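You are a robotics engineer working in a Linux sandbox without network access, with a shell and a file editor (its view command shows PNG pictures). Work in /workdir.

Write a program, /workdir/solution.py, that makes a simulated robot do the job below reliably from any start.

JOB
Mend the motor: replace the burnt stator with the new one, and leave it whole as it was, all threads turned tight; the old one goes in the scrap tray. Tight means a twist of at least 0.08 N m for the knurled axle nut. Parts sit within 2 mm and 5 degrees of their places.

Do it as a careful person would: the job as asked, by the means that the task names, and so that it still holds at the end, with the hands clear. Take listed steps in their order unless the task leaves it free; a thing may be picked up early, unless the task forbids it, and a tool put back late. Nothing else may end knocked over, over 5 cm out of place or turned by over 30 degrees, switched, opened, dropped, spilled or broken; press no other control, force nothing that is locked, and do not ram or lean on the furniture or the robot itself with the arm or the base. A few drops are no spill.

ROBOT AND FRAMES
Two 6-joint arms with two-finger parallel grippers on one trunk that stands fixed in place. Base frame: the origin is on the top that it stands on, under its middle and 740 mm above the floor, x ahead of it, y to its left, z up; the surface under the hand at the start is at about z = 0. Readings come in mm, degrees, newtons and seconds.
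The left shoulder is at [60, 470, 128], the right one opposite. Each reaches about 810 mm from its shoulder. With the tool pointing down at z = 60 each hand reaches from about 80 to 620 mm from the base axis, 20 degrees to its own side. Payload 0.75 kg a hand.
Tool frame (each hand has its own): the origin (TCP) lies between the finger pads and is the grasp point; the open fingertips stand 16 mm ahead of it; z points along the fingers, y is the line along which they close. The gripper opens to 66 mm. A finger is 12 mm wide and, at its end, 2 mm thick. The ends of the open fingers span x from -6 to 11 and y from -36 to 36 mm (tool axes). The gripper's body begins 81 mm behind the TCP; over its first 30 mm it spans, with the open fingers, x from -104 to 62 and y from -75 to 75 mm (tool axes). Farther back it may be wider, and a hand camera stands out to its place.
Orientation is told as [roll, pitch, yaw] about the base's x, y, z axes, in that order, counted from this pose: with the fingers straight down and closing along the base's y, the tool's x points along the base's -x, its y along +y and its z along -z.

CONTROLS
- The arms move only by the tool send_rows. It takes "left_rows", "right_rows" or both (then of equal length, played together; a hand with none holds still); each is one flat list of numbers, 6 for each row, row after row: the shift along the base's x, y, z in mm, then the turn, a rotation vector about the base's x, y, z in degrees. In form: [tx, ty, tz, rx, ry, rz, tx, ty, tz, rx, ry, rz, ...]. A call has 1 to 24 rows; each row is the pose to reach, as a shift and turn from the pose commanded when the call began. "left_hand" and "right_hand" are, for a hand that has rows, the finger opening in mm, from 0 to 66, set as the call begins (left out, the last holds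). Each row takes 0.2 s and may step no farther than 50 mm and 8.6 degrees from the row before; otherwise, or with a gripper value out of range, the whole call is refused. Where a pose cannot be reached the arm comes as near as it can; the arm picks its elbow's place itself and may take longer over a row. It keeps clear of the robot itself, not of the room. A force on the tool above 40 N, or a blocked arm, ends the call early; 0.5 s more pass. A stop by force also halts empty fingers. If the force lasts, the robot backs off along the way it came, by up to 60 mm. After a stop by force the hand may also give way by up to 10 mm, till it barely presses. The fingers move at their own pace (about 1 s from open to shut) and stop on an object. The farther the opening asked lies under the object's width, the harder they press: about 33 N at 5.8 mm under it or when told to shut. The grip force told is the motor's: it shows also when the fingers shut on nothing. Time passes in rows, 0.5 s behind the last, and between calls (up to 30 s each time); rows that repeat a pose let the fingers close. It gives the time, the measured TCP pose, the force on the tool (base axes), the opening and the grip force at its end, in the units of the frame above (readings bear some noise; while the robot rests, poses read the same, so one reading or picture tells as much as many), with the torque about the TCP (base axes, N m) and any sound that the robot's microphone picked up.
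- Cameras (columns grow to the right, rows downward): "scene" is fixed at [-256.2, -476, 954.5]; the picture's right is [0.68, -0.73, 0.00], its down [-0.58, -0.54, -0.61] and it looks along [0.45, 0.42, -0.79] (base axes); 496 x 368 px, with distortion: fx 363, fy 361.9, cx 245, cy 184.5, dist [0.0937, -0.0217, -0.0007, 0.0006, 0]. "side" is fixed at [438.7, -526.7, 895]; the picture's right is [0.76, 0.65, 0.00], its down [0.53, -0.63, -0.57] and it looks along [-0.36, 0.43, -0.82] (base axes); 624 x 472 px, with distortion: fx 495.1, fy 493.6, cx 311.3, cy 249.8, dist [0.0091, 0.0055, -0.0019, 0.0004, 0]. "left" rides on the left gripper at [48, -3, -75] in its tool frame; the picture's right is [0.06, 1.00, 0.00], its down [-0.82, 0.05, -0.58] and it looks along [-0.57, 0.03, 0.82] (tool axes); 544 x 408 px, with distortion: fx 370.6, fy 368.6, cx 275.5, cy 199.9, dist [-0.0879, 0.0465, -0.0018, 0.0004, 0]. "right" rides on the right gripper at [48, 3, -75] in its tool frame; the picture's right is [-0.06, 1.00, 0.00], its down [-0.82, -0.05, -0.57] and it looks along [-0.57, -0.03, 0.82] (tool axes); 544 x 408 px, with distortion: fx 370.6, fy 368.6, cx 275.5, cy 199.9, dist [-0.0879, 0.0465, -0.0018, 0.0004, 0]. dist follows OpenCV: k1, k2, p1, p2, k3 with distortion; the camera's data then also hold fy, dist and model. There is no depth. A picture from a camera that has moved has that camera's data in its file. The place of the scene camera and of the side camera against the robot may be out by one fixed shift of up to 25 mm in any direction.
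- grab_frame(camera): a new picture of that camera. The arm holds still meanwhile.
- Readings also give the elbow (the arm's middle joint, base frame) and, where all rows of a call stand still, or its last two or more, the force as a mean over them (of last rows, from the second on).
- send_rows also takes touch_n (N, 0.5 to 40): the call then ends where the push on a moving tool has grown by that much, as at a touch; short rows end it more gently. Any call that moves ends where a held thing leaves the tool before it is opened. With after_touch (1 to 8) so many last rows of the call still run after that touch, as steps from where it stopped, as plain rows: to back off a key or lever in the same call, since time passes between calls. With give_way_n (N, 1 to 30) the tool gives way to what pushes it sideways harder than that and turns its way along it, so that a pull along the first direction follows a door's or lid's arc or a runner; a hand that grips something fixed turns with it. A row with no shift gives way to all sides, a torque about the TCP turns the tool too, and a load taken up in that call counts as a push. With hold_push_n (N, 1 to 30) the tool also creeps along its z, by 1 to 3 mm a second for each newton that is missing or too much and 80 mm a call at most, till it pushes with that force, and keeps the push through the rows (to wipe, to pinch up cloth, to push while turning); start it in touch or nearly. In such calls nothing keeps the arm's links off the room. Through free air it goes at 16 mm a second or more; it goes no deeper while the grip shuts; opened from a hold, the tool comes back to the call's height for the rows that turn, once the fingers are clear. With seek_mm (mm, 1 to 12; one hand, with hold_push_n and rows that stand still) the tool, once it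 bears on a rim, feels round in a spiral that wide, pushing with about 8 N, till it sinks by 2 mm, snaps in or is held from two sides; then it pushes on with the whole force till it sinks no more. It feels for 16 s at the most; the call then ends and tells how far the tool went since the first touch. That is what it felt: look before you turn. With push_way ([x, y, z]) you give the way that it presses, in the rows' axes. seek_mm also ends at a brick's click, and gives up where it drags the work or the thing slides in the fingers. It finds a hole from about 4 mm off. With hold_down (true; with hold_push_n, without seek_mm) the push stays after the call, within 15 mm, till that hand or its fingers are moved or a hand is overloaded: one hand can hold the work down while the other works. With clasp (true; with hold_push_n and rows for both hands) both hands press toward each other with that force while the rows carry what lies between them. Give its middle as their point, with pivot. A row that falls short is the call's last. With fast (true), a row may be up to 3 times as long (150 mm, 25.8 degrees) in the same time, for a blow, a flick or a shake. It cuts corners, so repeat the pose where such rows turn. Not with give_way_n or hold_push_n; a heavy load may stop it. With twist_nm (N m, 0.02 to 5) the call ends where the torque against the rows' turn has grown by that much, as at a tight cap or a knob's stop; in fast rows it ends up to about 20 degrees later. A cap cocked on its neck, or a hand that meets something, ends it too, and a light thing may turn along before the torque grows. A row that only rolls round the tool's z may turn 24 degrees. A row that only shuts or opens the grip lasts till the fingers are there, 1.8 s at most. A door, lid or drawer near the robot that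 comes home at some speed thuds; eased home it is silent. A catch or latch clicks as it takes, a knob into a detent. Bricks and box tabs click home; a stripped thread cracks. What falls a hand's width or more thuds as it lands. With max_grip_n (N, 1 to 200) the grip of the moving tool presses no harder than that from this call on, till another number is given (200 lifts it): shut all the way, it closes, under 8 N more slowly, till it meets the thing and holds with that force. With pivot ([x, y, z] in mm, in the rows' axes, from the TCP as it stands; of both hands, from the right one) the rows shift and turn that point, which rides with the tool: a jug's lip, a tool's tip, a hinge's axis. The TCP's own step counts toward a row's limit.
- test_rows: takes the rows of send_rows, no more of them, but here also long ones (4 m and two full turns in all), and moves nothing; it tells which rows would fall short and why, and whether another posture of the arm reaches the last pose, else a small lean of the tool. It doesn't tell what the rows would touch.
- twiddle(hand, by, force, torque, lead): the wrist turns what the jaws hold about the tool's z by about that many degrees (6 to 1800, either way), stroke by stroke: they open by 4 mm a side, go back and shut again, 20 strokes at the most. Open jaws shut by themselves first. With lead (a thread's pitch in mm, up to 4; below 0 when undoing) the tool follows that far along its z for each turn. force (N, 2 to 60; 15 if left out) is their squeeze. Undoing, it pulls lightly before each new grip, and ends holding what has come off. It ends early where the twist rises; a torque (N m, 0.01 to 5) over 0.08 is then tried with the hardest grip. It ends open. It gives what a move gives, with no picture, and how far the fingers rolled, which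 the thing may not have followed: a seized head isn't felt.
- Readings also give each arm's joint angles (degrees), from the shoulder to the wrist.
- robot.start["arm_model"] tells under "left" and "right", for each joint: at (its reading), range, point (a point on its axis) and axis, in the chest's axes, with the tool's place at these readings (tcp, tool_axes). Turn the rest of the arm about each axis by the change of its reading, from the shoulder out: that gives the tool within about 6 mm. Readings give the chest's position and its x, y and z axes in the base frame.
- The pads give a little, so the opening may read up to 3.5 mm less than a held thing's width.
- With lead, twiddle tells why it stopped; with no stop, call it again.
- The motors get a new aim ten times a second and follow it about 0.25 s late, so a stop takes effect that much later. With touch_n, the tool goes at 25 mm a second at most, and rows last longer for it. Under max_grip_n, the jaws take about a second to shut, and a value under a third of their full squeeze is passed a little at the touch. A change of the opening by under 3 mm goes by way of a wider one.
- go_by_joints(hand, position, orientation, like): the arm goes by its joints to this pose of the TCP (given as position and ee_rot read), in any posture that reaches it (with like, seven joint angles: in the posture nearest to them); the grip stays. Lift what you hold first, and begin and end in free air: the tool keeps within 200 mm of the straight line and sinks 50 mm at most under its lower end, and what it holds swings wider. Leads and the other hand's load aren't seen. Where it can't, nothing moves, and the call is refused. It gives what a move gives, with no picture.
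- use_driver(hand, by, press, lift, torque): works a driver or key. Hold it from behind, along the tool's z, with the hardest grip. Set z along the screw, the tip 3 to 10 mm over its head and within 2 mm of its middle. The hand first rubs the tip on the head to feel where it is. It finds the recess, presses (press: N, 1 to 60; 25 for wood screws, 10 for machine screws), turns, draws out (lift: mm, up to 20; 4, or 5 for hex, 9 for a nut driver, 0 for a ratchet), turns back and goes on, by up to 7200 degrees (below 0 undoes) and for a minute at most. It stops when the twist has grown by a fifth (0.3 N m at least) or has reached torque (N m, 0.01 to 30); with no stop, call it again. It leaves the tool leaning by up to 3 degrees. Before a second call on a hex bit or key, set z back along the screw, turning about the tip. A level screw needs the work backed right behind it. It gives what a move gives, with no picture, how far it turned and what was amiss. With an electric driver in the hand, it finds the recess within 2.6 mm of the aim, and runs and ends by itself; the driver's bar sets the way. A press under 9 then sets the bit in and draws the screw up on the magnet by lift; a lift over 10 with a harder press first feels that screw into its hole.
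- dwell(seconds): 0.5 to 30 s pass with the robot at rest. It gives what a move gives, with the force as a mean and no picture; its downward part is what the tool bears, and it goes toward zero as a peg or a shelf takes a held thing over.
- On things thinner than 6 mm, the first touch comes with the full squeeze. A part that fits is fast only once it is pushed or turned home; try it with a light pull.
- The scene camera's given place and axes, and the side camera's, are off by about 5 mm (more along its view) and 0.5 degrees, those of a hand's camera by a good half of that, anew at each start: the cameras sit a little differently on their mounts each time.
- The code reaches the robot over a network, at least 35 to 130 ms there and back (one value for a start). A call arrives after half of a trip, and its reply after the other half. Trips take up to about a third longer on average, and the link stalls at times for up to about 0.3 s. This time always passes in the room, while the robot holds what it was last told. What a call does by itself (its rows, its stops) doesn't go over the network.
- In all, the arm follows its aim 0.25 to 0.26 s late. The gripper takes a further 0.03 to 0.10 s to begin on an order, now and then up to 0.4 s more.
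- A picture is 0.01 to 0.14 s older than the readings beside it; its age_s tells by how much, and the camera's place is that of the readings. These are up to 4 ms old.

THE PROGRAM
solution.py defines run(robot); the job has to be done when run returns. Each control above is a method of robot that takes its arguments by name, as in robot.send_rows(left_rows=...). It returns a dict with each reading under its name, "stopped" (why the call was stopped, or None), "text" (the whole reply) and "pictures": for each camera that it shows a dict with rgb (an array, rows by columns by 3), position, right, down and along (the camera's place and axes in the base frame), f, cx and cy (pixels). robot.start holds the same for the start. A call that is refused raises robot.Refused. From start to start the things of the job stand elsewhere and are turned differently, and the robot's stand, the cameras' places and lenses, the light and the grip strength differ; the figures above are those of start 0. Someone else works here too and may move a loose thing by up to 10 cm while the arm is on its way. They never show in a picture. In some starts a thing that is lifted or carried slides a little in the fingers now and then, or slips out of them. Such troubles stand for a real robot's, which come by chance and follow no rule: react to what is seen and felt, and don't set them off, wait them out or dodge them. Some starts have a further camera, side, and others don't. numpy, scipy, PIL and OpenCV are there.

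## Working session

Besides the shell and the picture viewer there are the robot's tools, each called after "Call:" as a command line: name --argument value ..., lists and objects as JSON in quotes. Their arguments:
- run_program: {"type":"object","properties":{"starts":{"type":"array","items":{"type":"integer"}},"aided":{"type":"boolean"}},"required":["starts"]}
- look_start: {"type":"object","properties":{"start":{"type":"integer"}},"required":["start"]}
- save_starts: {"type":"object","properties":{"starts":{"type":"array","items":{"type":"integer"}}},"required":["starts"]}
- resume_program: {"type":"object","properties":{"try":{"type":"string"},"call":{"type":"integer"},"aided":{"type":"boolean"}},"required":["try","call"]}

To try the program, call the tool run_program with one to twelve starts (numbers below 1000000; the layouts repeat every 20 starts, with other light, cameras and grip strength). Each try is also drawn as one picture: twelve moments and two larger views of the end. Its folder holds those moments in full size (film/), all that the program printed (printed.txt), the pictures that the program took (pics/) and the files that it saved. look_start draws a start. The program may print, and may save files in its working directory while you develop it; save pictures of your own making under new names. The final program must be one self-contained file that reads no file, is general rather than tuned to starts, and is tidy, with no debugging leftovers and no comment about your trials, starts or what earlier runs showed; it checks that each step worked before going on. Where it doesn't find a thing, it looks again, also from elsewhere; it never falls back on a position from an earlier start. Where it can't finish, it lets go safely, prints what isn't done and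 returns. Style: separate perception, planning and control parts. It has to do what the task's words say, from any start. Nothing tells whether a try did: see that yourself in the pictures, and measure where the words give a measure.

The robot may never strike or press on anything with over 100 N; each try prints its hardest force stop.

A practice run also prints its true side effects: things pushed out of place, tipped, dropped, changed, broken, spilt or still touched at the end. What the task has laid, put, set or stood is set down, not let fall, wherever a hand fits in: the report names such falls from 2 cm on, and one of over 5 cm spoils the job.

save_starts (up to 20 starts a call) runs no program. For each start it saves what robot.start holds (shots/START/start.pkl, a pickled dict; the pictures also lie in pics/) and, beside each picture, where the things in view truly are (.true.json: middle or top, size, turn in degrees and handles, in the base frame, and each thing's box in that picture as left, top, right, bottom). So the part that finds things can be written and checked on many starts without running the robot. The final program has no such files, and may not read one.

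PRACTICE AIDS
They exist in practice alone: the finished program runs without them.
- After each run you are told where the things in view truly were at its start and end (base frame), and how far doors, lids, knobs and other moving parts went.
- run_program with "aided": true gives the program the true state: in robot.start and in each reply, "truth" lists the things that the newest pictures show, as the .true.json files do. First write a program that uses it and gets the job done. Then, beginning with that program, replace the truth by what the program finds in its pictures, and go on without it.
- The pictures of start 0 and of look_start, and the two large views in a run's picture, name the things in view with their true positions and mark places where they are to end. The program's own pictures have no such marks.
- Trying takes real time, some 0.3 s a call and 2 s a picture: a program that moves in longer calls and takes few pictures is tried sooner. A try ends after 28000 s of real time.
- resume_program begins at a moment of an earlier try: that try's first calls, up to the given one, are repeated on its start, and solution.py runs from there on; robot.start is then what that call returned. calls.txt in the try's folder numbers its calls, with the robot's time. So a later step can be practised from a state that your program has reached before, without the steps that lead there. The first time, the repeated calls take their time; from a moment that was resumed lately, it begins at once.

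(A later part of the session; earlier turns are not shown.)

Call:
run_program --starts '[148,149,150,151,152,153,154,155,156,157,158,159]'

```text
start 148: the program ran to its end; ended at 748 s after 592 calls; force stops 0; side effects: none; picture: runs/057_start148/film.png
truly, at the start (base frame, mm): new stator middle [127.0, -93.0, 10.0], turned -7.0 degrees; purple motor bell middle [158.0, 30.0, 80.0], turned -90.0 degrees; long white propeller middle [158.0, 30.0, 98.0], turned -90.0 degrees; red thrust bearing middle [158.0, 30.0, 107.0], turned -90.0 degrees; knurled axle nut middle [158.0, 30.0, 124.0], turned -90.0 degrees; scrap tray top [144.0, -330.0, 4.0], turned -68.0 degrees; duct tape middle [533.0, 460.0, 24.0], turned -60.0 degrees; scrap tray middle [144.0, -330.0, 12.0], turned -68.0 degrees; ruler middle [563.0, -380.0, 2.0], turned -84.0 degrees; leaflet middle [388.0, 44.0, 133.0], turned -103.0 degrees
truly, at the end (base frame, mm): new stator middle [158.0, 30.0, 76.0], turned 112.0 degrees; purple motor bell middle [158.0, 30.0, 80.0], turned -90.0 degrees; long white propeller middle [158.0, 30.0, 98.0], turned -90.0 degrees; red thrust bearing middle [158.0, 30.0, 107.0], turned -90.0 degrees; knurled axle nut middle [158.0, 30.0, 124.0], turned -19.0 degrees; burnt stator middle [142.0, -332.0, 14.0], turned -120.0 degrees; scrap tray top [144.0, -329.0, 4.0], turned -68.0 degrees; leaflet middle [388.0, 44.0, 133.0], turned -103.0 degrees; duct tape middle [533.0, 460.0, 24.0], turned -60.0 degrees; scrap tray middle [144.0, -329.0, 12.0], turned -68.0 degrees
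the axle nut is tight, at 0.15 N m

start 149: the program ran to its end; ended at 739 s after 596 calls; force stops 0; side effects: none; picture: runs/057_start149/film.png
truly, at the start (base frame, mm): new stator middle [219.0, -99.0, 10.0], turned 89.0 degrees; purple motor bell middle [158.0, 30.0, 80.0], turned -90.0 degrees; long white propeller middle [158.0, 30.0, 98.0], turned -90.0 degrees; red thrust bearing middle [158.0, 30.0, 107.0], turned -90.0 degrees; knurled axle nut middle [158.0, 30.0, 124.0], turned -90.0 degrees; burnt stator middle [158.0, 30.0, 76.0], turned -90.0 degrees; scrap tray top [132.0, -189.0, 4.0], turned -177.0 degrees; duct tape middle [533.0, 460.0, 24.0], turned -60.0 degrees; leaflet middle [377.0, -69.0, 133.0], turned -81.0 degrees; ruler middle [563.0, -380.0, 2.0], turned -84.0 degrees; scrap tray middle [132.0, -189.0, 12.0], turned -177.0 degrees
truly, at the end (base frame, mm): new stator middle [158.0, 30.0, 76.0], turned 74.0 degrees; purple motor bell middle [158.0, 30.0, 80.0], turned -90.0 degrees; long white propeller middle [158.0, 30.0, 98.0], turned -90.0 degrees; red thrust bearing middle [158.0, 30.0, 107.0], turned -90.0 degrees; knurled axle nut middle [158.0, 30.0, 124.0], turned -14.0 degrees; burnt stator middle [132.0, -189.0, 14.0], turned -90.0 degrees; scrap tray top [132.0, -189.0, 4.0], turned -177.0 degrees; leaflet middle [377.0, -69.0, 133.0], turned -81.0 degrees; scrap tray middle [132.0, -189.0, 12.0], turned -177.0 degrees; duct tape middle [533.0, 460.0, 24.0], turned -60.0 degrees
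the axle nut is tight, at 0.18 N m

start 150: the program ran to its end; ended at 758 s after 628 calls; force stops 0; side effects: none; picture: runs/057_start150/film.png
truly, at the start (base frame, mm): new stator middle [277.0, 12.0, 10.0], turned 103.0 degrees; purple motor bell middle [158.0, 30.0, 80.0], turned -90.0 degrees; long white propeller middle [158.0, 30.0, 98.0], turned -90.0 degrees; red thrust bearing middle [158.0, 30.0, 107.0], turned -90.0 degrees; knurled axle nut middle [158.0, 30.0, 124.0], turned -90.0 degrees; scrap tray top [195.0, -175.0, 4.0], turned -98.0 degrees; leaflet middle [430.0, 83.0, 133.0], turned -91.0 degrees; scrap tray middle [195.0, -175.0, 12.0], turned -98.0 degrees; ruler middle [563.0, -380.0, 2.0], turned -84.0 degrees
truly, at the end (base frame, mm): new stator middle [158.0, 30.0, 76.0], turned 103.0 degrees; purple motor bell middle [158.0, 30.0, 80.0], turned -89.0 degrees; long white propeller middle [158.0, 30.0, 98.0], turned -90.0 degrees; red thrust bearing middle [158.0, 30.0, 107.0], turned -91.0 degrees; knurled axle nut middle [158.0, 30.0, 124.0], turned -15.0 degrees; burnt stator middle [194.0, -174.0, 14.0], turned -45.0 degrees; scrap tray top [195.0, -174.0, 4.0], turned -98.0 degrees; scrap tray middle [195.0, -174.0, 12.0], turned -98.0 degrees; leaflet middle [430.0, 83.0, 133.0], turned -91.0 degrees; duct tape middle [533.0, 460.0, 24.0], turned -60.0 degrees
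the axle nut is tight, at 0.16 N m

start 151: the program ran to its end; ended at 711 s after 563 calls; force stops 0; side effects: none; picture: runs/057_start151/film.png
truly, at the start (base frame, mm): new stator middle [195.0, -160.0, 10.0], turned -29.0 degrees; purple motor bell middle [108.0, -20.0, 80.0], turned -90.0 degrees; long white propeller middle [108.0, -20.0, 98.0], turned -90.0 degrees; knurled axle nut middle [108.0, -20.0, 124.0], turned -90.0 degrees; scrap tray top [73.0, -202.0, 4.0], turned 26.0 degrees; duct tape middle [483.0, 410.0, 24.0], turned -60.0 degrees; ruler middle [513.0, -430.0, 2.0], turned -84.0 degrees; leaflet middle [416.0, -23.0, 133.0], turned -82.0 degrees; scrap tray middle [73.0, -202.0, 12.0], turned 26.0 degrees
truly, at the end (base frame, mm): new stator middle [108.0, -20.0, 76.0], turned -14.0 degrees; purple motor bell middle [108.0, -20.0, 80.0], turned -89.0 degrees; long white propeller middle [108.0, -20.0, 98.0], turned -90.0 degrees; red thrust bearing middle [108.0, -20.0, 107.0], turned -90.0 degrees; knurled axle nut middle [108.0, -20.0, 124.0], turned -26.0 degrees; burnt stator middle [74.0, -200.0, 14.0], turned -90.0 degrees; scrap tray top [73.0, -202.0, 4.0], turned 26.0 degrees; scrap tray middle [73.0, -202.0, 12.0], turned 26.0 degrees; duct tape middle [483.0, 410.0, 24.0], turned -60.0 degrees; leaflet middle [416.0, -23.0, 133.0], turned -82.0 degrees
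the axle nut is tight, at 0.15 N m

start 152: the program ran to its end; ended at 786 s after 626 calls; force stops 0; side effects: none; picture: runs/057_start152/film.png
truly, at the start (base frame, mm): new stator middle [87.0, -179.0, 10.0], turned 132.0 degrees; purple motor bell middle [158.0, 30.0, 80.0], turned -90.0 degrees; long white propeller middle [158.0, 30.0, 98.0], turned -90.0 degrees; red thrust bearing middle [158.0, 30.0, 107.0], turned -90.0 degrees; knurled axle nut middle [158.0, 30.0, 124.0], turned -90.0 degrees; scrap tray top [223.0, -194.0, 4.0], turned 72.0 degrees; duct tape middle [533.0, 460.0, 24.0], turned -60.0 degrees; scrap tray middle [223.0, -194.0, 12.0], turned 72.0 degrees; ruler middle [563.0, -380.0, 2.0], turned -84.0 degrees; leaflet middle [408.0, 115.0, 133.0], turned -92.0 degrees
truly, at the end (base frame, mm): new stator middle [158.0, 30.0, 76.0], turned 132.0 degrees; purple motor bell middle [158.0, 30.0, 80.0], turned -90.0 degrees; long white propeller middle [158.0, 30.0, 98.0], turned -90.0 degrees; red thrust bearing middle [158.0, 30.0, 107.0], turned -90.0 degrees; knurled axle nut middle [158.0, 30.0, 124.0], turned -32.0 degrees; burnt stator middle [223.0, -192.0, 14.0], turned -135.0 degrees; scrap tray top [223.0, -193.0, 4.0], turned 72.0 degrees; scrap tray middle [223.0, -193.0, 12.0], turned 72.0 degrees; duct tape middle [533.0, 460.0, 24.0], turned -60.0 degrees; leaflet middle [408.0, 115.0, 133.0], turned -92.0 degrees
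the axle nut is tight, at 0.21 N m

start 153: the program ran to its end; ended at 683 s after 573 calls; force stops 0; side effects: none; picture: runs/057_start153/film.png
truly, at the start (base frame, mm): new stator middle [113.0, -200.0, 10.0], turned -174.0 degrees; purple motor bell middle [158.0, 30.0, 80.0], turned -90.0 degrees; long white propeller middle [158.0, 30.0, 98.0], turned -90.0 degrees; red thrust bearing middle [158.0, 30.0, 107.0], turned -90.0 degrees; knurled axle nut middle [158.0, 30.0, 124.0], turned -90.0 degrees; scrap tray top [225.0, -221.0, 4.0], turned 174.0 degrees; duct tape middle [533.0, 460.0, 24.0], turned -60.0 degrees; scrap tray middle [225.0, -221.0, 12.0], turned 174.0 degrees
truly, at the end (base frame, mm): new stator middle [158.0, 30.0, 76.0], turned -172.0 degrees; purple motor bell middle [158.0, 30.0, 80.0], turned -86.0 degrees; long white propeller middle [158.0, 30.0, 98.0], turned -91.0 degrees; red thrust bearing middle [158.0, 30.0, 107.0], turned -108.0 degrees; knurled axle nut middle [158.0, 30.0, 124.0], turned -32.0 degrees; scrap tray top [225.0, -221.0, 4.0], turned 174.0 degrees; scrap tray middle [225.0, -221.0, 12.0], turned 174.0 degrees; leaflet middle [445.0, 67.0, 133.0], turned -85.0 degrees; duct tape middle [533.0, 460.0, 24.0], turned -60.0 degrees
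the axle nut is tight, at 0.13 N m

start 154: the program ran to its end; ended at 793 s after 669 calls; force stops 0; side effects: none; picture: runs/057_start154/film.png
truly, at the start (base frame, mm): new stator middle [197.0, -117.0, 10.0], turned -111.0 degrees; purple motor bell middle [158.0, 30.0, 80.0], turned -90.0 degrees; long white propeller middle [158.0, 30.0, 98.0], turned -90.0 degrees; red thrust bearing middle [158.0, 30.0, 107.0], turned -90.0 degrees; knurled axle nut middle [158.0, 30.0, 124.0], turned -90.0 degrees; scrap tray top [140.0, -248.0, 4.0], turned -94.0 degrees; duct tape middle [533.0, 460.0, 24.0], turned -60.0 degrees; ruler middle [563.0, -380.0, 2.0], turned -84.0 degrees; scrap tray middle [140.0, -248.0, 12.0], turned -94.0 degrees
truly, at the end (base frame, mm): new stator middle [158.0, 30.0, 76.0], turned -111.0 degrees; purple motor bell middle [158.0, 30.0, 80.0], turned -16.0 degrees; long white propeller middle [158.0, 30.0, 98.0], turned -90.0 degrees; red thrust bearing middle [158.0, 30.0, 107.0], turned -110.0 degrees; knurled axle nut middle [158.0, 30.0, 124.0], turned -41.0 degrees; burnt stator middle [142.0, -250.0, 14.0], turned -136.0 degrees; scrap tray top [140.0, -248.0, 4.0], turned -94.0 degrees; leaflet middle [419.0, 30.0, 133.0], turned -102.0 degrees; scrap tray middle [140.0, -248.0, 12.0], turned -94.0 degrees; duct tape middle [533.0, 460.0, 24.0], turned -60.0 degrees
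the axle nut is tight, at 0.14 N m

start 155: the program ran to its end; ended at 778 s after 605 calls; force stops 0; side effects: none; picture: runs/057_start155/film.png
truly, at the start (base frame, mm): new stator middle [112.0, -179.0, 10.0], turned -162.0 degrees; purple motor bell middle [158.0, 30.0, 80.0], turned -90.0 degrees; long white propeller middle [158.0, 30.0, 98.0], turned -90.0 degrees; red thrust bearing middle [158.0, 30.0, 107.0], turned -90.0 degrees; knurled axle nut middle [158.0, 30.0, 124.0], turned -90.0 degrees; scrap tray top [237.0, -193.0, 4.0], turned -34.0 degrees; duct tape middle [533.0, 460.0, 24.0], turned -60.0 degrees; ruler middle [563.0, -380.0, 2.0], turned -84.0 degrees; scrap tray middle [237.0, -193.0, 12.0], turned -34.0 degrees; leaflet middle [391.0, 122.0, 133.0], turned -105.0 degrees
truly, at the end (base frame, mm): new stator middle [158.0, 30.0, 76.0], turned -177.0 degrees; purple motor bell middle [158.0, 30.0, 80.0], turned -90.0 degrees; long white propeller middle [158.0, 30.0, 98.0], turned -90.0 degrees; red thrust bearing middle [158.0, 30.0, 107.0], turned -89.0 degrees; knurled axle nut middle [158.0, 30.0, 124.0], turned -15.0 degrees; burnt stator middle [235.0, -193.0, 14.0], turned -105.0 degrees; scrap tray top [237.0, -193.0, 4.0], turned -34.0 degrees; duct tape middle [533.0, 460.0, 24.0], turned -60.0 degrees; scrap tray middle [237.0, -193.0, 12.0], turned -34.0 degrees; leaflet middle [391.0, 122.0, 133.0], turned -105.0 degrees
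the axle nut is tight, at 0.18 N m

start 156: the program ran to its end; ended at 720 s after 593 calls; force stops 0; side effects: none; picture: runs/057_start156/film.png
truly, at the start (base frame, mm): new stator middle [137.0, -117.0, 10.0], turned -112.0 degrees; purple motor bell middle [108.0, 30.0, 80.0], turned -90.0 degrees; long white propeller middle [108.0, 30.0, 98.0], turned -90.0 degrees; red thrust bearing middle [108.0, 30.0, 107.0], turned -90.0 degrees; knurled axle nut middle [108.0, 30.0, 124.0], turned -90.0 degrees; scrap tray top [285.0, -250.0, 4.0], turned -113.0 degrees; duct tape middle [483.0, 460.0, 24.0], turned -60.0 degrees; scrap tray middle [285.0, -250.0, 12.0], turned -113.0 degrees; ruler middle [513.0, -380.0, 2.0], turned -84.0 degrees; leaflet middle [364.0, 88.0, 133.0], turned -76.0 degrees
truly, at the end (base frame, mm): new stator middle [108.0, 30.0, 76.0], turned -67.0 degrees; purple motor bell middle [108.0, 30.0, 80.0], turned -90.0 degrees; long white propeller middle [108.0, 30.0, 98.0], turned -90.0 degrees; red thrust bearing middle [108.0, 30.0, 107.0], turned -90.0 degrees; knurled axle nut middle [108.0, 30.0, 124.0], turned -14.0 degrees; duct tape middle [483.0, 460.0, 24.0], turned -60.0 degrees; leaflet middle [364.0, 88.0, 133.0], turned -76.0 degrees; scrap tray middle [285.0, -250.0, 12.0], turned -113.0 degrees
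the axle nut is tight, at 0.21 N m

start 157: the program ran to its end; ended at 748 s after 617 calls; force stops 0; side effects: none; picture: runs/057_start157/film.png
truly, at the start (base frame, mm): new stator middle [190.0, -70.0, 10.0], turned 149.0 degrees; purple motor bell middle [108.0, 30.0, 80.0], turned -90.0 degrees; long white propeller middle [108.0, 30.0, 98.0], turned -90.0 degrees; red thrust bearing middle [108.0, 30.0, 107.0], turned -90.0 degrees; knurled axle nut middle [108.0, 30.0, 124.0], turned -90.0 degrees; scrap tray top [136.0, -252.0, 4.0], turned -144.0 degrees; duct tape middle [483.0, 460.0, 24.0], turned -60.0 degrees; scrap tray middle [136.0, -252.0, 12.0], turned -144.0 degrees; ruler middle [513.0, -380.0, 2.0], turned -84.0 degrees
truly, at the end (base frame, mm): new stator middle [108.0, 30.0, 76.0], turned -154.0 degrees; purple motor bell middle [108.0, 30.0, 80.0], turned -60.0 degrees; long white propeller middle [108.0, 30.0, 98.0], turned -90.0 degrees; red thrust bearing middle [108.0, 30.0, 107.0], turned -90.0 degrees; knurled axle nut middle [108.0, 30.0, 124.0], turned -16.0 degrees; burnt stator middle [135.0, -253.0, 14.0], turned -90.0 degrees; scrap tray top [136.0, -252.0, 4.0], turned -144.0 degrees; scrap tray middle [136.0, -252.0, 12.0], turned -144.0 degrees; leaflet middle [400.0, 52.0, 133.0], turned -84.0 degrees; duct tape middle [483.0, 460.0, 24.0], turned -60.0 degrees
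the axle nut is tight, at 0.16 N m

start 158: the program ran to its end; ended at 784 s after 621 calls; force stops 0; side effects: none; picture: runs/057_start158/film.png
truly, at the start (base frame, mm): new stator middle [0.0, -155.0, 10.0], turned 130.0 degrees; purple motor bell middle [158.0, 30.0, 80.0], turned -90.0 degrees; long white propeller middle [158.0, 30.0, 98.0], turned -90.0 degrees; red thrust bearing middle [158.0, 30.0, 107.0], turned -90.0 degrees; knurled axle nut middle [158.0, 30.0, 124.0], turned -90.0 degrees; scrap tray top [149.0, -175.0, 4.0], turned 103.0 degrees; scrap tray middle [149.0, -175.0, 12.0], turned 103.0 degrees; duct tape middle [533.0, 460.0, 24.0], turned -60.0 degrees; ruler middle [563.0, -380.0, 2.0], turned -84.0 degrees
truly, at the end (base frame, mm): new stator middle [158.0, 30.0, 76.0], turned -140.0 degrees; purple motor bell middle [158.0, 30.0, 80.0], turned -91.0 degrees; long white propeller middle [158.0, 30.0, 98.0], turned -90.0 degrees; red thrust bearing middle [158.0, 30.0, 107.0], turned -91.0 degrees; knurled axle nut middle [158.0, 30.0, 124.0], turned -33.0 degrees; burnt stator middle [148.0, -173.0, 14.0], turned -135.0 degrees; scrap tray top [149.0, -175.0, 4.0], turned 103.0 degrees; scrap tray middle [149.0, -175.0, 12.0], turned 103.0 degrees; leaflet middle [368.0, 66.0, 133.0], turned -95.0 degrees; duct tape middle [533.0, 460.0, 24.0], turned -60.0 degrees
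the axle nut is tight, at 0.14 N m

start 159: the program ran to its end; ended at 759 s after 628 calls; force stops 0; side effects: none; picture: runs/057_start159/film.png
truly, at the start (base frame, mm): new stator middle [106.0, -262.0, 10.0], turned -6.0 degrees; purple motor bell middle [158.0, -20.0, 80.0], turned -90.0 degrees; long white propeller middle [158.0, -20.0, 98.0], turned -90.0 degrees; red thrust bearing middle [158.0, -20.0, 107.0], turned -90.0 degrees; knurled axle nut middle [158.0, -20.0, 124.0], turned -90.0 degrees; scrap tray top [201.0, -313.0, 4.0], turned -74.0 degrees; scrap tray middle [201.0, -313.0, 12.0], turned -74.0 degrees; duct tape middle [533.0, 410.0, 24.0], turned -60.0 degrees; leaflet middle [341.0, 3.0, 133.0], turned -78.0 degrees; ruler middle [563.0, -430.0, 2.0], turned -84.0 degrees
truly, at the end (base frame, mm): new stator middle [158.0, -20.0, 76.0], turned -36.0 degrees; purple motor bell middle [158.0, -20.0, 80.0], turned -90.0 degrees; long white propeller middle [158.0, -20.0, 98.0], turned -90.0 degrees; red thrust bearing middle [158.0, -20.0, 107.0], turned -121.0 degrees; knurled axle nut middle [158.0, -20.0, 124.0], turned 90.0 degrees; burnt stator middle [201.0, -318.0, 14.0], turned -136.0 degrees; scrap tray top [201.0, -313.0, 4.0], turned -74.0 degrees; leaflet middle [341.0, 3.0, 133.0], turned -78.0 degrees; scrap tray middle [201.0, -313.0, 12.0], turned -74.0 degrees; duct tape middle [533.0, 410.0, 24.0], turned -60.0 degrees
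the axle nut is tight, at 0.21 N m
```

```bash
cd /workdir && cmp lib.py solution.py && cmp solution.py runs/057_start159/solution.py && python3 - <<'EOF'
import glob,cv2,numpy as np
rows=[]
for s in (153,156):
    fs=sorted(glob.glob(f'runs/057_start{s}/film/*.png'))[-4:]
    ims=[]
    for f in fs:
        im=cv2.resize(cv2.imread(f),(450,334));cv2.putText(im,f'{s} '+f.split('/')[-1],(5,18),0,0.6,(0,255,255),2);ims.append(im)
    rows.append(np.hstack(ims))
cv2.imwrite('v/a.png',np.vstack(rows))
EOF
```

```text
(no output)
```

View /workdir/v/a.png

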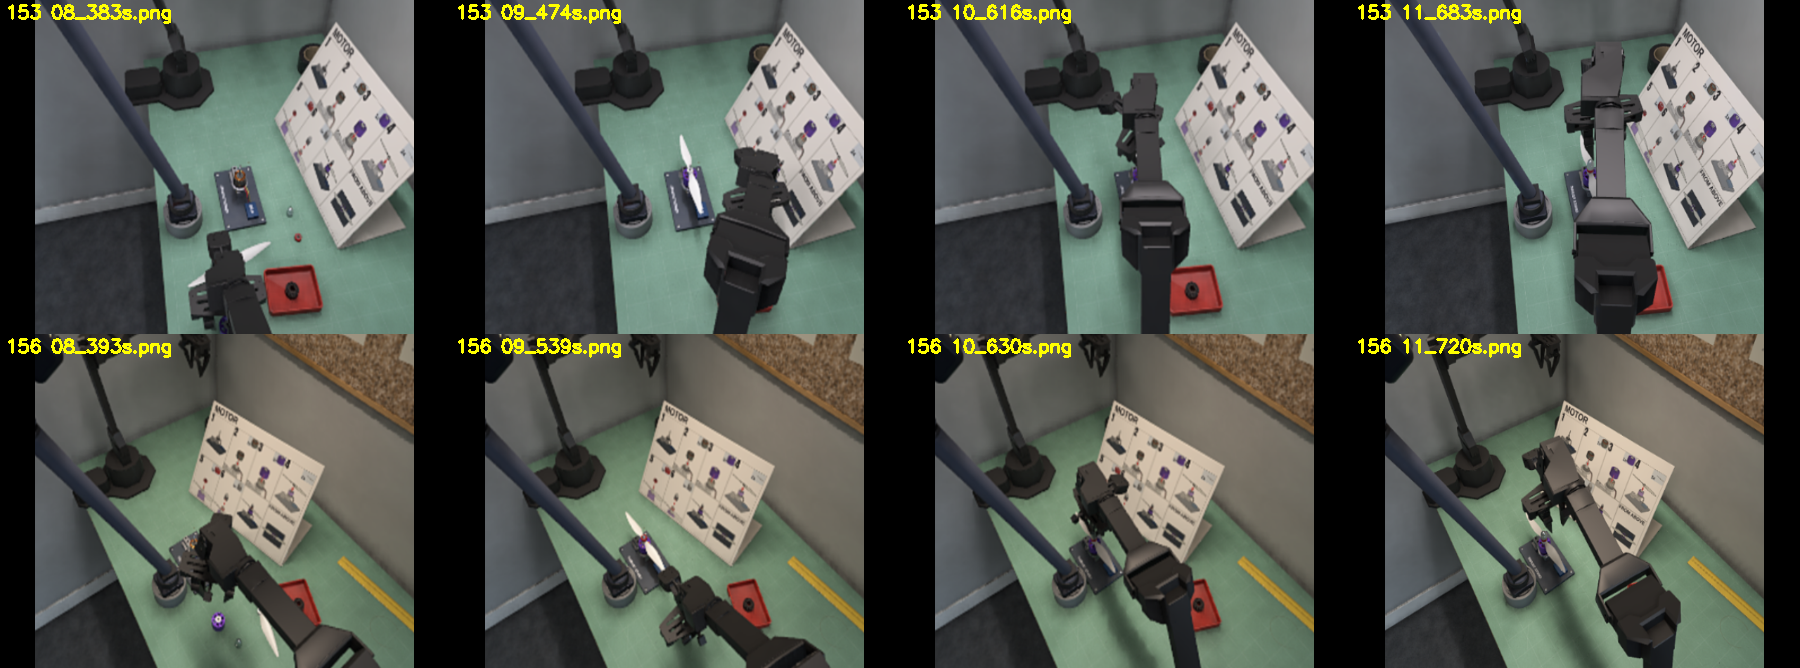

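Call:
run_program --starts '[160,161,162,163,164,165,166,167,168,169,170,171]'

```text
start 160: the program ran to its end; ended at 694 s after 581 calls; force stops 0; side effects: none; picture: runs/058_start160/film.png
truly, at the start (base frame, mm): new stator middle [68.0, -278.0, 10.0], turned 81.0 degrees; purple motor bell middle [108.0, -20.0, 80.0], turned -90.0 degrees; long white propeller middle [108.0, -20.0, 98.0], turned -90.0 degrees; red thrust bearing middle [108.0, -20.0, 107.0], turned -90.0 degrees; knurled axle nut middle [108.0, -20.0, 124.0], turned -90.0 degrees; scrap tray top [199.0, -360.0, 4.0], turned -73.0 degrees; duct tape middle [483.0, 410.0, 24.0], turned -60.0 degrees; scrap tray middle [199.0, -360.0, 12.0], turned -73.0 degrees; leaflet middle [403.0, -42.0, 133.0], turned -93.0 degrees
truly, at the end (base frame, mm): new stator middle [108.0, -20.0, 76.0], turned 81.0 degrees; purple motor bell middle [108.0, -20.0, 80.0], turned -105.0 degrees; long white propeller middle [108.0, -20.0, 98.0], turned -90.0 degrees; red thrust bearing middle [108.0, -20.0, 107.0], turned -90.0 degrees; knurled axle nut middle [108.0, -20.0, 124.0], turned 0.0 degrees; scrap tray top [200.0, -359.0, 4.0], turned -73.0 degrees; leaflet middle [403.0, -42.0, 133.0], turned -93.0 degrees; duct tape middle [483.0, 410.0, 24.0], turned -60.0 degrees; scrap tray middle [200.0, -359.0, 12.0], turned -73.0 degrees
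the axle nut is tight, at 0.22 N m

start 161: the program ran to its end; ended at 734 s after 609 calls; force stops 0; side effects: none; picture: runs/058_start161/film.png
truly, at the start (base frame, mm): new stator middle [75.0, -188.0, 10.0], turned 140.0 degrees; purple motor bell middle [108.0, -20.0, 80.0], turned -90.0 degrees; long white propeller middle [108.0, -20.0, 98.0], turned -90.0 degrees; red thrust bearing middle [108.0, -20.0, 107.0], turned -90.0 degrees; knurled axle nut middle [108.0, -20.0, 124.0], turned -90.0 degrees; scrap tray top [169.0, -174.0, 4.0], turned 94.0 degrees; duct tape middle [483.0, 410.0, 24.0], turned -60.0 degrees; scrap tray middle [169.0, -174.0, 12.0], turned 94.0 degrees; leaflet middle [408.0, -33.0, 133.0], turned -96.0 degrees; ruler middle [513.0, -430.0, 2.0], turned -84.0 degrees
truly, at the end (base frame, mm): new stator middle [108.0, -20.0, 76.0], turned 80.0 degrees; purple motor bell middle [108.0, -20.0, 80.0], turned -90.0 degrees; long white propeller middle [108.0, -20.0, 98.0], turned -90.0 degrees; red thrust bearing middle [108.0, -20.0, 107.0], turned -105.0 degrees; knurled axle nut middle [108.0, -20.0, 124.0], turned -18.0 degrees; burnt stator middle [169.0, -172.0, 14.0], turned -90.0 degrees; scrap tray top [170.0, -172.0, 4.0], turned 94.0 degrees; scrap tray middle [170.0, -172.0, 12.0], turned 94.0 degrees; leaflet middle [408.0, -33.0, 133.0], turned -96.0 degrees; duct tape middle [483.0, 410.0, 24.0], turned -60.0 degrees
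the axle nut is tight, at 0.17 N m

start 162: the program ran to its end; ended at 773 s after 614 calls; force stops 0; side effects: none; picture: runs/058_start162/film.png
truly, at the start (base frame, mm): new stator middle [201.0, -100.0, 10.0], turned -170.0 degrees; purple motor bell middle [108.0, 30.0, 80.0], turned -90.0 degrees; long white propeller middle [108.0, 30.0, 98.0], turned -90.0 degrees; red thrust bearing middle [108.0, 30.0, 107.0], turned -90.0 degrees; knurled axle nut middle [108.0, 30.0, 124.0], turned -90.0 degrees; scrap tray top [65.0, -165.0, 4.0], turned -121.0 degrees; duct tape middle [483.0, 460.0, 24.0], turned -60.0 degrees; ruler middle [513.0, -380.0, 2.0], turned -84.0 degrees; leaflet middle [384.0, 96.0, 133.0], turned -80.0 degrees
truly, at the end (base frame, mm): new stator middle [108.0, 30.0, 76.0], turned 160.0 degrees; purple motor bell middle [108.0, 30.0, 80.0], turned -90.0 degrees; long white propeller middle [108.0, 30.0, 98.0], turned -90.0 degrees; red thrust bearing middle [108.0, 30.0, 107.0], turned -90.0 degrees; knurled axle nut middle [108.0, 30.0, 124.0], turned -14.0 degrees; burnt stator middle [64.0, -164.0, 14.0], turned -180.0 degrees; scrap tray top [65.0, -165.0, 4.0], turned -121.0 degrees; scrap tray middle [65.0, -165.0, 12.0], turned -121.0 degrees; duct tape middle [483.0, 460.0, 24.0], turned -60.0 degrees; leaflet middle [384.0, 96.0, 133.0], turned -80.0 degrees
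the axle nut is tight, at 0.19 N m

start 163: the program ran to its end; ended at 805 s after 685 calls; force stops 0; side effects: none; picture: runs/058_start163/film.png
truly, at the start (base frame, mm): new stator middle [138.0, -145.0, 10.0], turned 45.0 degrees; purple motor bell middle [158.0, 30.0, 80.0], turned -90.0 degrees; long white propeller middle [158.0, 30.0, 98.0], turned -90.0 degrees; red thrust bearing middle [158.0, 30.0, 107.0], turned -90.0 degrees; knurled axle nut middle [158.0, 30.0, 124.0], turned -90.0 degrees; scrap tray top [247.0, -308.0, 4.0], turned -56.0 degrees; scrap tray middle [247.0, -308.0, 12.0], turned -56.0 degrees; duct tape middle [533.0, 460.0, 24.0], turned -60.0 degrees; ruler middle [563.0, -380.0, 2.0], turned -84.0 degrees
truly, at the end (base frame, mm): new stator middle [158.0, 30.0, 76.0], turned -1.0 degrees; purple motor bell middle [158.0, 30.0, 80.0], turned 108.0 degrees; long white propeller middle [158.0, 30.0, 98.0], turned -91.0 degrees; red thrust bearing middle [158.0, 30.0, 107.0], turned -68.0 degrees; knurled axle nut middle [158.0, 30.0, 124.0], turned -17.0 degrees; burnt stator middle [244.0, -311.0, 14.0], turned -102.0 degrees; scrap tray top [247.0, -308.0, 4.0], turned -56.0 degrees; duct tape middle [533.0, 460.0, 24.0], turned -60.0 degrees; leaflet middle [390.0, 65.0, 133.0], turned -97.0 degrees; scrap tray middle [247.0, -308.0, 12.0], turned -56.0 degrees
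the axle nut is tight, at 0.17 N m

start 164: the program ran to its end; ended at 722 s after 615 calls; force stops 0; side effects: none; picture: runs/058_start164/film.png
truly, at the start (base frame, mm): new stator middle [197.0, -104.0, 10.0], turned 152.0 degrees; purple motor bell middle [158.0, 30.0, 80.0], turned -90.0 degrees; long white propeller middle [158.0, 30.0, 98.0], turned -90.0 degrees; red thrust bearing middle [158.0, 30.0, 107.0], turned -90.0 degrees; knurled axle nut middle [158.0, 30.0, 124.0], turned -90.0 degrees; burnt stator middle [158.0, 30.0, 76.0], turned -90.0 degrees; scrap tray top [179.0, -254.0, 4.0], turned -80.0 degrees; duct tape middle [533.0, 460.0, 24.0], turned -60.0 degrees; scrap tray middle [179.0, -254.0, 12.0], turned -80.0 degrees; ruler middle [563.0, -380.0, 2.0], turned -84.0 degrees; leaflet middle [387.0, 87.0, 133.0], turned -96.0 degrees
truly, at the end (base frame, mm): new stator middle [158.0, 30.0, 76.0], turned -134.0 degrees; purple motor bell middle [158.0, 30.0, 80.0], turned -90.0 degrees; long white propeller middle [158.0, 30.0, 98.0], turned -90.0 degrees; red thrust bearing middle [158.0, 30.0, 107.0], turned -90.0 degrees; knurled axle nut middle [158.0, 30.0, 124.0], turned -13.0 degrees; burnt stator middle [179.0, -250.0, 14.0], turned -135.0 degrees; scrap tray top [179.0, -254.0, 4.0], turned -80.0 degrees; duct tape middle [533.0, 460.0, 24.0], turned -60.0 degrees; leaflet middle [387.0, 87.0, 133.0], turned -96.0 degrees; scrap tray middle [179.0, -254.0, 12.0], turned -80.0 degrees
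the axle nut is tight, at 0.21 N m

start 165: the program ran to its end; ended at 722 s after 581 calls; force stops 0; side effects: none; picture: runs/058_start165/film.png
truly, at the start (base frame, mm): new stator middle [40.0, -192.0, 10.0], turned -11.0 degrees; purple motor bell middle [158.0, 30.0, 80.0], turned -90.0 degrees; long white propeller middle [158.0, 30.0, 98.0], turned -90.0 degrees; red thrust bearing middle [158.0, 30.0, 107.0], turned -90.0 degrees; knurled axle nut middle [158.0, 30.0, 124.0], turned -90.0 degrees; scrap tray top [188.0, -180.0, 4.0], turned -15.0 degrees; duct tape middle [533.0, 460.0, 24.0], turned -60.0 degrees; ruler middle [563.0, -380.0, 2.0], turned -84.0 degrees; scrap tray middle [188.0, -180.0, 12.0], turned -15.0 degrees
truly, at the end (base frame, mm): new stator middle [158.0, 30.0, 76.0], turned -11.0 degrees; purple motor bell middle [158.0, 31.0, 80.0], turned -3.0 degrees; long white propeller middle [158.0, 30.0, 98.0], turned -90.0 degrees; red thrust bearing middle [158.0, 30.0, 107.0], turned -90.0 degrees; knurled axle nut middle [158.0, 30.0, 124.0], turned -15.0 degrees; burnt stator middle [188.0, -177.0, 14.0], turned -94.0 degrees; scrap tray top [188.0, -179.0, 4.0], turned -15.0 degrees; scrap tray middle [188.0, -179.0, 12.0], turned -15.0 degrees; leaflet middle [474.0, 34.0, 133.0], turned -83.0 degrees; duct tape middle [533.0, 460.0, 24.0], turned -60.0 degrees
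the axle nut is tight, at 0.16 N m

start 166: the program ran to its end; ended at 730 s after 619 calls; force stops 0; side effects: none; picture: runs/058_start166/film.png
truly, at the start (base frame, mm): new stator middle [171.0, -188.0, 10.0], turned 124.0 degrees; purple motor bell middle [158.0, -20.0, 80.0], turned -90.0 degrees; long white propeller middle [158.0, -20.0, 98.0], turned -90.0 degrees; red thrust bearing middle [158.0, -20.0, 107.0], turned -90.0 degrees; knurled axle nut middle [158.0, -20.0, 124.0], turned -90.0 degrees; scrap tray top [183.0, -320.0, 4.0], turned -92.0 degrees; scrap tray middle [183.0, -320.0, 12.0], turned -92.0 degrees; duct tape middle [533.0, 410.0, 24.0], turned -60.0 degrees; leaflet middle [395.0, -4.0, 133.0], turned -87.0 degrees; ruler middle [563.0, -430.0, 2.0], turned -84.0 degrees
truly, at the end (base frame, mm): new stator middle [158.0, -20.0, 76.0], turned 124.0 degrees; purple motor bell middle [158.0, -20.0, 80.0], turned -135.0 degrees; long white propeller middle [158.0, -20.0, 98.0], turned -90.0 degrees; red thrust bearing middle [158.0, -20.0, 107.0], turned -91.0 degrees; knurled axle nut middle [158.0, -20.0, 124.0], turned -13.0 degrees; burnt stator middle [183.0, -321.0, 14.0], turned -135.0 degrees; scrap tray top [183.0, -320.0, 4.0], turned -92.0 degrees; leaflet middle [395.0, -4.0, 133.0], turned -87.0 degrees; scrap tray middle [183.0, -320.0, 12.0], turned -92.0 degrees; duct tape middle [533.0, 410.0, 24.0], turned -60.0 degrees
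the axle nut is tight, at 0.18 N m

start 167: the program ran to its end; ended at 730 s after 596 calls; force stops 0; side effects: none; picture: runs/058_start167/film.png
truly, at the start (base frame, mm): new stator middle [173.0, -133.0, 10.0], turned -32.0 degrees; purple motor bell middle [158.0, -20.0, 80.0], turned -90.0 degrees; long white propeller middle [158.0, -20.0, 98.0], turned -90.0 degrees; red thrust bearing middle [158.0, -20.0, 107.0], turned -90.0 degrees; knurled axle nut middle [158.0, -20.0, 124.0], turned -90.0 degrees; scrap tray top [145.0, -246.0, 4.0], turned -44.0 degrees; scrap tray middle [145.0, -246.0, 12.0], turned -44.0 degrees; duct tape middle [533.0, 410.0, 24.0], turned -60.0 degrees; leaflet middle [385.0, -28.0, 133.0], turned -83.0 degrees; ruler middle [563.0, -430.0, 2.0], turned -84.0 degrees
truly, at the end (base frame, mm): new stator middle [158.0, -20.0, 76.0], turned 39.0 degrees; purple motor bell middle [158.0, -19.0, 80.0], turned -90.0 degrees; long white propeller middle [158.0, -20.0, 98.0], turned -92.0 degrees; red thrust bearing middle [158.0, -20.0, 107.0], turned -88.0 degrees; knurled axle nut middle [158.0, -20.0, 124.0], turned -14.0 degrees; burnt stator middle [144.0, -249.0, 14.0], turned -94.0 degrees; scrap tray top [145.0, -246.0, 4.0], turned -44.0 degrees; leaflet middle [385.0, -28.0, 133.0], turned -83.0 degrees; scrap tray middle [145.0, -246.0, 12.0], turned -44.0 degrees; duct tape middle [533.0, 410.0, 24.0], turned -60.0 degrees
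the axle nut is tight, at 0.19 N m

start 168: the program ran to its end; ended at 806 s after 636 calls; force stops 0; side effects: none; picture: runs/058_start168/film.png
truly, at the start (base frame, mm): new stator middle [127.0, -93.0, 10.0], turned -7.0 degrees; purple motor bell middle [158.0, 30.0, 80.0], turned -90.0 degrees; long white propeller middle [158.0, 30.0, 98.0], turned -90.0 degrees; knurled axle nut middle [158.0, 30.0, 124.0], turned -90.0 degrees; scrap tray top [143.0, -330.0, 4.0], turned -68.0 degrees; scrap tray middle [143.0, -330.0, 12.0], turned -68.0 degrees; duct tape middle [533.0, 460.0, 24.0], turned -60.0 degrees; ruler middle [563.0, -380.0, 2.0], turned -84.0 degrees
truly, at the end (base frame, mm): new stator middle [158.0, 30.0, 76.0], turned 112.0 degrees; purple motor bell middle [158.0, 30.0, 80.0], turned -93.0 degrees; long white propeller middle [158.0, 30.0, 98.0], turned -90.0 degrees; red thrust bearing middle [158.0, 30.0, 107.0], turned -91.0 degrees; knurled axle nut middle [158.0, 30.0, 124.0], turned -14.0 degrees; burnt stator middle [138.0, -335.0, 14.0], turned -121.0 degrees; scrap tray top [139.0, -331.0, 4.0], turned -68.0 degrees; leaflet middle [388.0, 44.0, 133.0], turned -103.0 degrees; scrap tray middle [139.0, -331.0, 12.0], turned -68.0 degrees; duct tape middle [533.0, 460.0, 24.0], turned -60.0 degrees
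the axle nut is tight, at 0.20 N m

start 169: the program ran to its end; ended at 722 s after 577 calls; force stops 0; side effects: none; picture: runs/058_start169/film.png
truly, at the start (base frame, mm): new stator middle [219.0, -99.0, 10.0], turned 89.0 degrees; purple motor bell middle [158.0, 30.0, 80.0], turned -90.0 degrees; long white propeller middle [158.0, 30.0, 98.0], turned -90.0 degrees; red thrust bearing middle [158.0, 30.0, 107.0], turned -90.0 degrees; knurled axle nut middle [158.0, 30.0, 124.0], turned -90.0 degrees; scrap tray top [132.0, -189.0, 4.0], turned -177.0 degrees; duct tape middle [533.0, 460.0, 24.0], turned -60.0 degrees; leaflet middle [377.0, -69.0, 133.0], turned -81.0 degrees; scrap tray middle [132.0, -189.0, 12.0], turned -177.0 degrees; ruler middle [563.0, -380.0, 2.0], turned -84.0 degrees
truly, at the end (base frame, mm): new stator middle [158.0, 30.0, 76.0], turned -1.0 degrees; purple motor bell middle [158.0, 30.0, 80.0], turned -90.0 degrees; long white propeller middle [158.0, 30.0, 98.0], turned -90.0 degrees; red thrust bearing middle [158.0, 30.0, 107.0], turned -90.0 degrees; knurled axle nut middle [158.0, 30.0, 124.0], turned -15.0 degrees; burnt stator middle [131.0, -191.0, 14.0], turned -90.0 degrees; scrap tray top [132.0, -189.0, 4.0], turned -177.0 degrees; leaflet middle [377.0, -69.0, 133.0], turned -81.0 degrees; scrap tray middle [132.0, -189.0, 12.0], turned -177.0 degrees; duct tape middle [533.0, 460.0, 24.0], turned -60.0 degrees
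the axle nut is tight, at 0.19 N m

start 170: the program ran to its end; ended at 811 s after 640 calls; force stops 0; side effects: none; picture: runs/058_start170/film.png
truly, at the start (base frame, mm): new stator middle [277.0, 12.0, 10.0], turned 103.0 degrees; purple motor bell middle [158.0, 30.0, 80.0], turned -90.0 degrees; long white propeller middle [158.0, 30.0, 98.0], turned -90.0 degrees; red thrust bearing middle [158.0, 30.0, 107.0], turned -90.0 degrees; knurled axle nut middle [158.0, 30.0, 124.0], turned -90.0 degrees; burnt stator middle [158.0, 30.0, 76.0], turned -90.0 degrees; scrap tray top [195.0, -175.0, 4.0], turned -98.0 degrees; leaflet middle [430.0, 83.0, 133.0], turned -91.0 degrees; scrap tray middle [195.0, -175.0, 12.0], turned -98.0 degrees; ruler middle [563.0, -380.0, 2.0], turned -84.0 degrees
truly, at the end (base frame, mm): new stator middle [158.0, 30.0, 76.0], turned 103.0 degrees; purple motor bell middle [158.0, 30.0, 80.0], turned -91.0 degrees; long white propeller middle [158.0, 30.0, 98.0], turned -90.0 degrees; red thrust bearing middle [158.0, 30.0, 107.0], turned -90.0 degrees; knurled axle nut middle [158.0, 30.0, 124.0], turned -15.0 degrees; burnt stator middle [194.0, -177.0, 14.0], turned -45.0 degrees; scrap tray top [195.0, -175.0, 4.0], turned -98.0 degrees; scrap tray middle [195.0, -175.0, 12.0], turned -98.0 degrees; leaflet middle [430.0, 83.0, 133.0], turned -91.0 degrees; duct tape middle [533.0, 460.0, 24.0], turned -60.0 degrees
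the axle nut is tight, at 0.18 N m

start 171: the program ran to its end; ended at 727 s after 568 calls; force stops 0; side effects: none; picture: runs/058_start171/film.png
truly, at the start (base frame, mm): new stator middle [195.0, -160.0, 10.0], turned -29.0 degrees; purple motor bell middle [108.0, -20.0, 80.0], turned -90.0 degrees; long white propeller middle [108.0, -20.0, 98.0], turned -90.0 degrees; red thrust bearing middle [108.0, -20.0, 107.0], turned -90.0 degrees; knurled axle nut middle [108.0, -20.0, 124.0], turned -90.0 degrees; burnt stator middle [108.0, -20.0, 76.0], turned -90.0 degrees; scrap tray top [73.0, -202.0, 4.0], turned 26.0 degrees; duct tape middle [483.0, 410.0, 24.0], turned -60.0 degrees; ruler middle [513.0, -430.0, 2.0], turned -84.0 degrees; leaflet middle [416.0, -23.0, 133.0], turned -82.0 degrees; scrap tray middle [73.0, -202.0, 12.0], turned 26.0 degrees
truly, at the end (base frame, mm): new stator middle [108.0, -20.0, 76.0], turned -14.0 degrees; purple motor bell middle [108.0, -20.0, 80.0], turned -90.0 degrees; long white propeller middle [108.0, -20.0, 98.0], turned -90.0 degrees; red thrust bearing middle [108.0, -20.0, 107.0], turned -90.0 degrees; knurled axle nut middle [108.0, -20.0, 124.0], turned -17.0 degrees; burnt stator middle [74.0, -200.0, 14.0], turned -90.0 degrees; scrap tray top [73.0, -202.0, 4.0], turned 26.0 degrees; scrap tray middle [73.0, -202.0, 12.0], turned 26.0 degrees; duct tape middle [483.0, 410.0, 24.0], turned -60.0 degrees; leaflet middle [416.0, -23.0, 133.0], turned -82.0 degrees
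the axle nut is tight, at 0.14 N m
```

```bash
cd /workdir && cmp solution.py bak/lib_12.py && sed -n 1,32p solution.py && echo ---- && grep -nE "open\(|pickle|imwrite|imread|truth|np\.(load|save)|sys\.|os\.|trial|earlier|TODO|debug" solution.py; echo ---- ; grep -n "print(" solution.py; echo ----; grep -nE "^import|^from" solution.py; grep -n -A1 "^# =====" solution.py | grep -v "=====" | grep "#"
```

```text
"""Replace the burnt stator of the motor on the thrust stand.

Lengths are in mm and angles in degrees, in the robot's base frame.
The file has four parts: geometry, perception, planning and control.
"""
import copy

import cv2
import numpy as np
from scipy.ndimage import map_coordinates, minimum_filter
from scipy.spatial.transform import Rotation

# =============================================================================
# Geometry
# =============================================================================

UP = np.array([0.0, 0.0, 1.0])
TOOL_DOWN = np.diag([-1.0, 1.0, -1.0])


class Trouble(Exception):
    """A step did not work and cannot be put right."""


def turn(vector):
    return Rotation.from_rotvec(vector, degrees=True).as_matrix()


def turn_vector(matrix):
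    return Rotation.from_matrix(matrix).as_rotvec(degrees=True)


----
----
968:        things += [(self.footprint(part, pose), part.height) for part, pose in parts.items()]
970:            things.append((self.footprint(PROPELLER, stand), 103))
973:                       + [self.footprint(part, pose, 8) for part, pose in cleared], 0)
988:    def footprint(self, part, pose, margin=2):
1666:        self.ground.bare |= self.space().footprint(part, self.loose.pop(part), 7)
1872:        print(f"the axle nut is tight, at {twist - empty:.2f} N m")
1908:                print(slip)
1987:            print("stopped:", trouble)
1989:        print("not done:", "; ".join(job.undone))
----
6:import copy
8:import cv2
9:import numpy as np
10:from scipy.ndimage import map_coordinates, minimum_filter
11:from scipy.spatial.transform import Rotation
14-# Geometry
151-# Perception: pictures and edges
274-# Perception: the hand's own fingers
350-# Perception: the stand, and where the hand truly is
471-# Perception: the motor's parts
727-# Perception: what lies where on the table
894-# Planning
1109-# Control: one arm
1312-# Control: the job
```

```bash
cd /workdir && cmp solution.py runs/058_start171/solution.py && cmp solution.py runs/057_start148/solution.py && echo "solution.py is the tested file" && cat runs/057_start*/printed.txt runs/058_start*/printed.txt | sort | uniq -c && python3 - <<'EOF'
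import glob,cv2,numpy as np
fs=sorted(glob.glob('runs/058_start160/film/*.png'))[-6:]
ims=[]
for f in fs:
    im=cv2.resize(cv2.imread(f),(540,400));cv2.putText(im,'160 '+f.split('/')[-1],(5,18),0,0.6,(0,255,255),2);ims.append(im)
cv2.imwrite('v/a.png',np.vstack([np.hstack(ims[:3]),np.hstack(ims[3:])]))
EOF
```

```text
solution.py is the tested file
      1 the axle nut is tight, at 0.13 N m
      3 the axle nut is tight, at 0.14 N m
      2 the axle nut is tight, at 0.15 N m
      3 the axle nut is tight, at 0.16 N m
      2 the axle nut is tight, at 0.17 N m
      4 the axle nut is tight, at 0.18 N m
      3 the axle nut is tight, at 0.19 N m
      1 the axle nut is tight, at 0.20 N m
      4 the axle nut is tight, at 0.21 N m
      1 the axle nut is tight, at 0.22 N m
```

View /workdir/v/a.png

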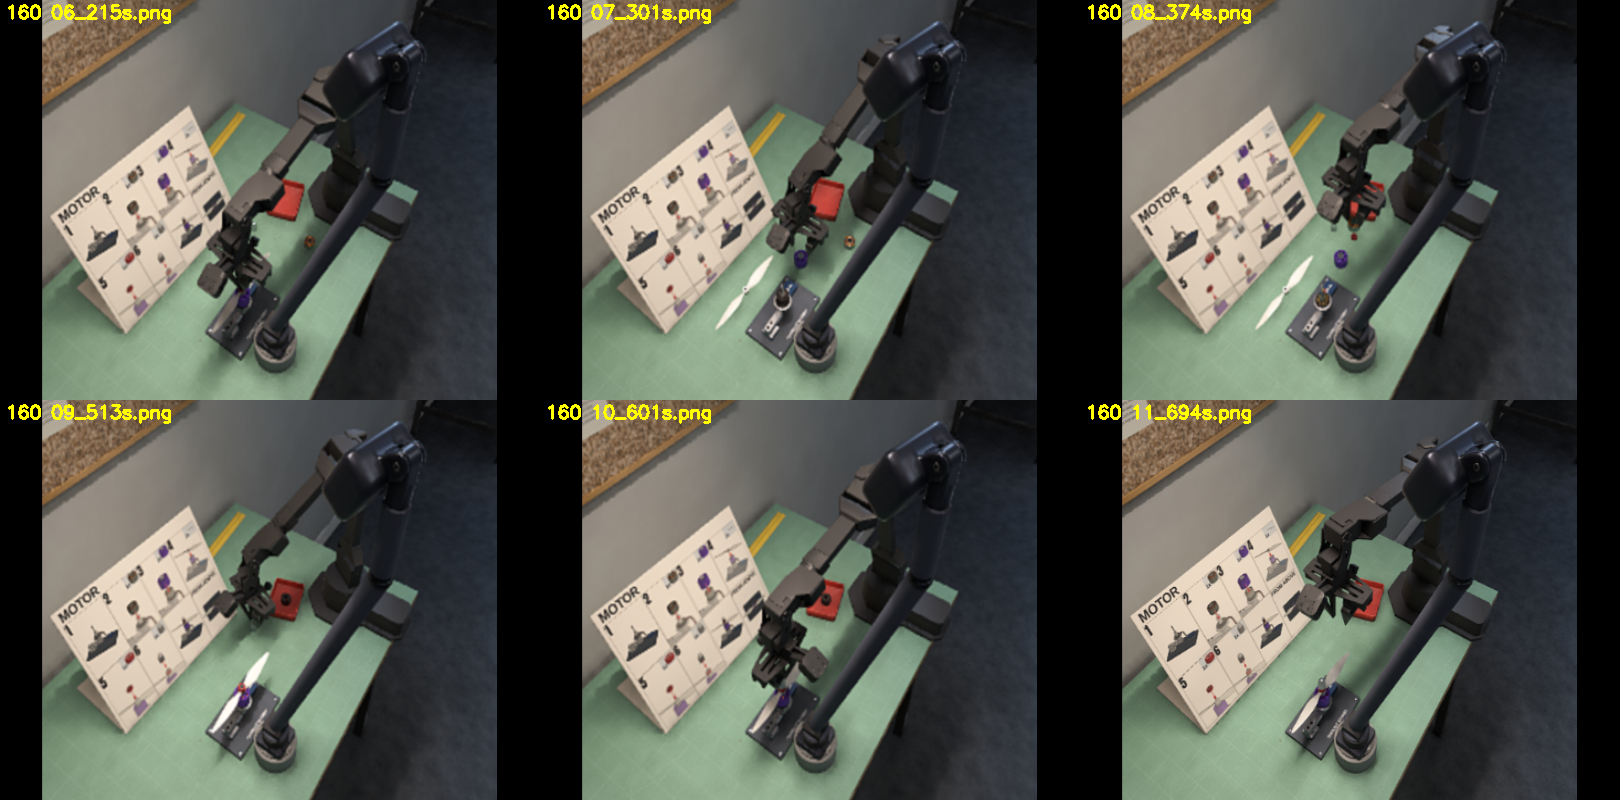

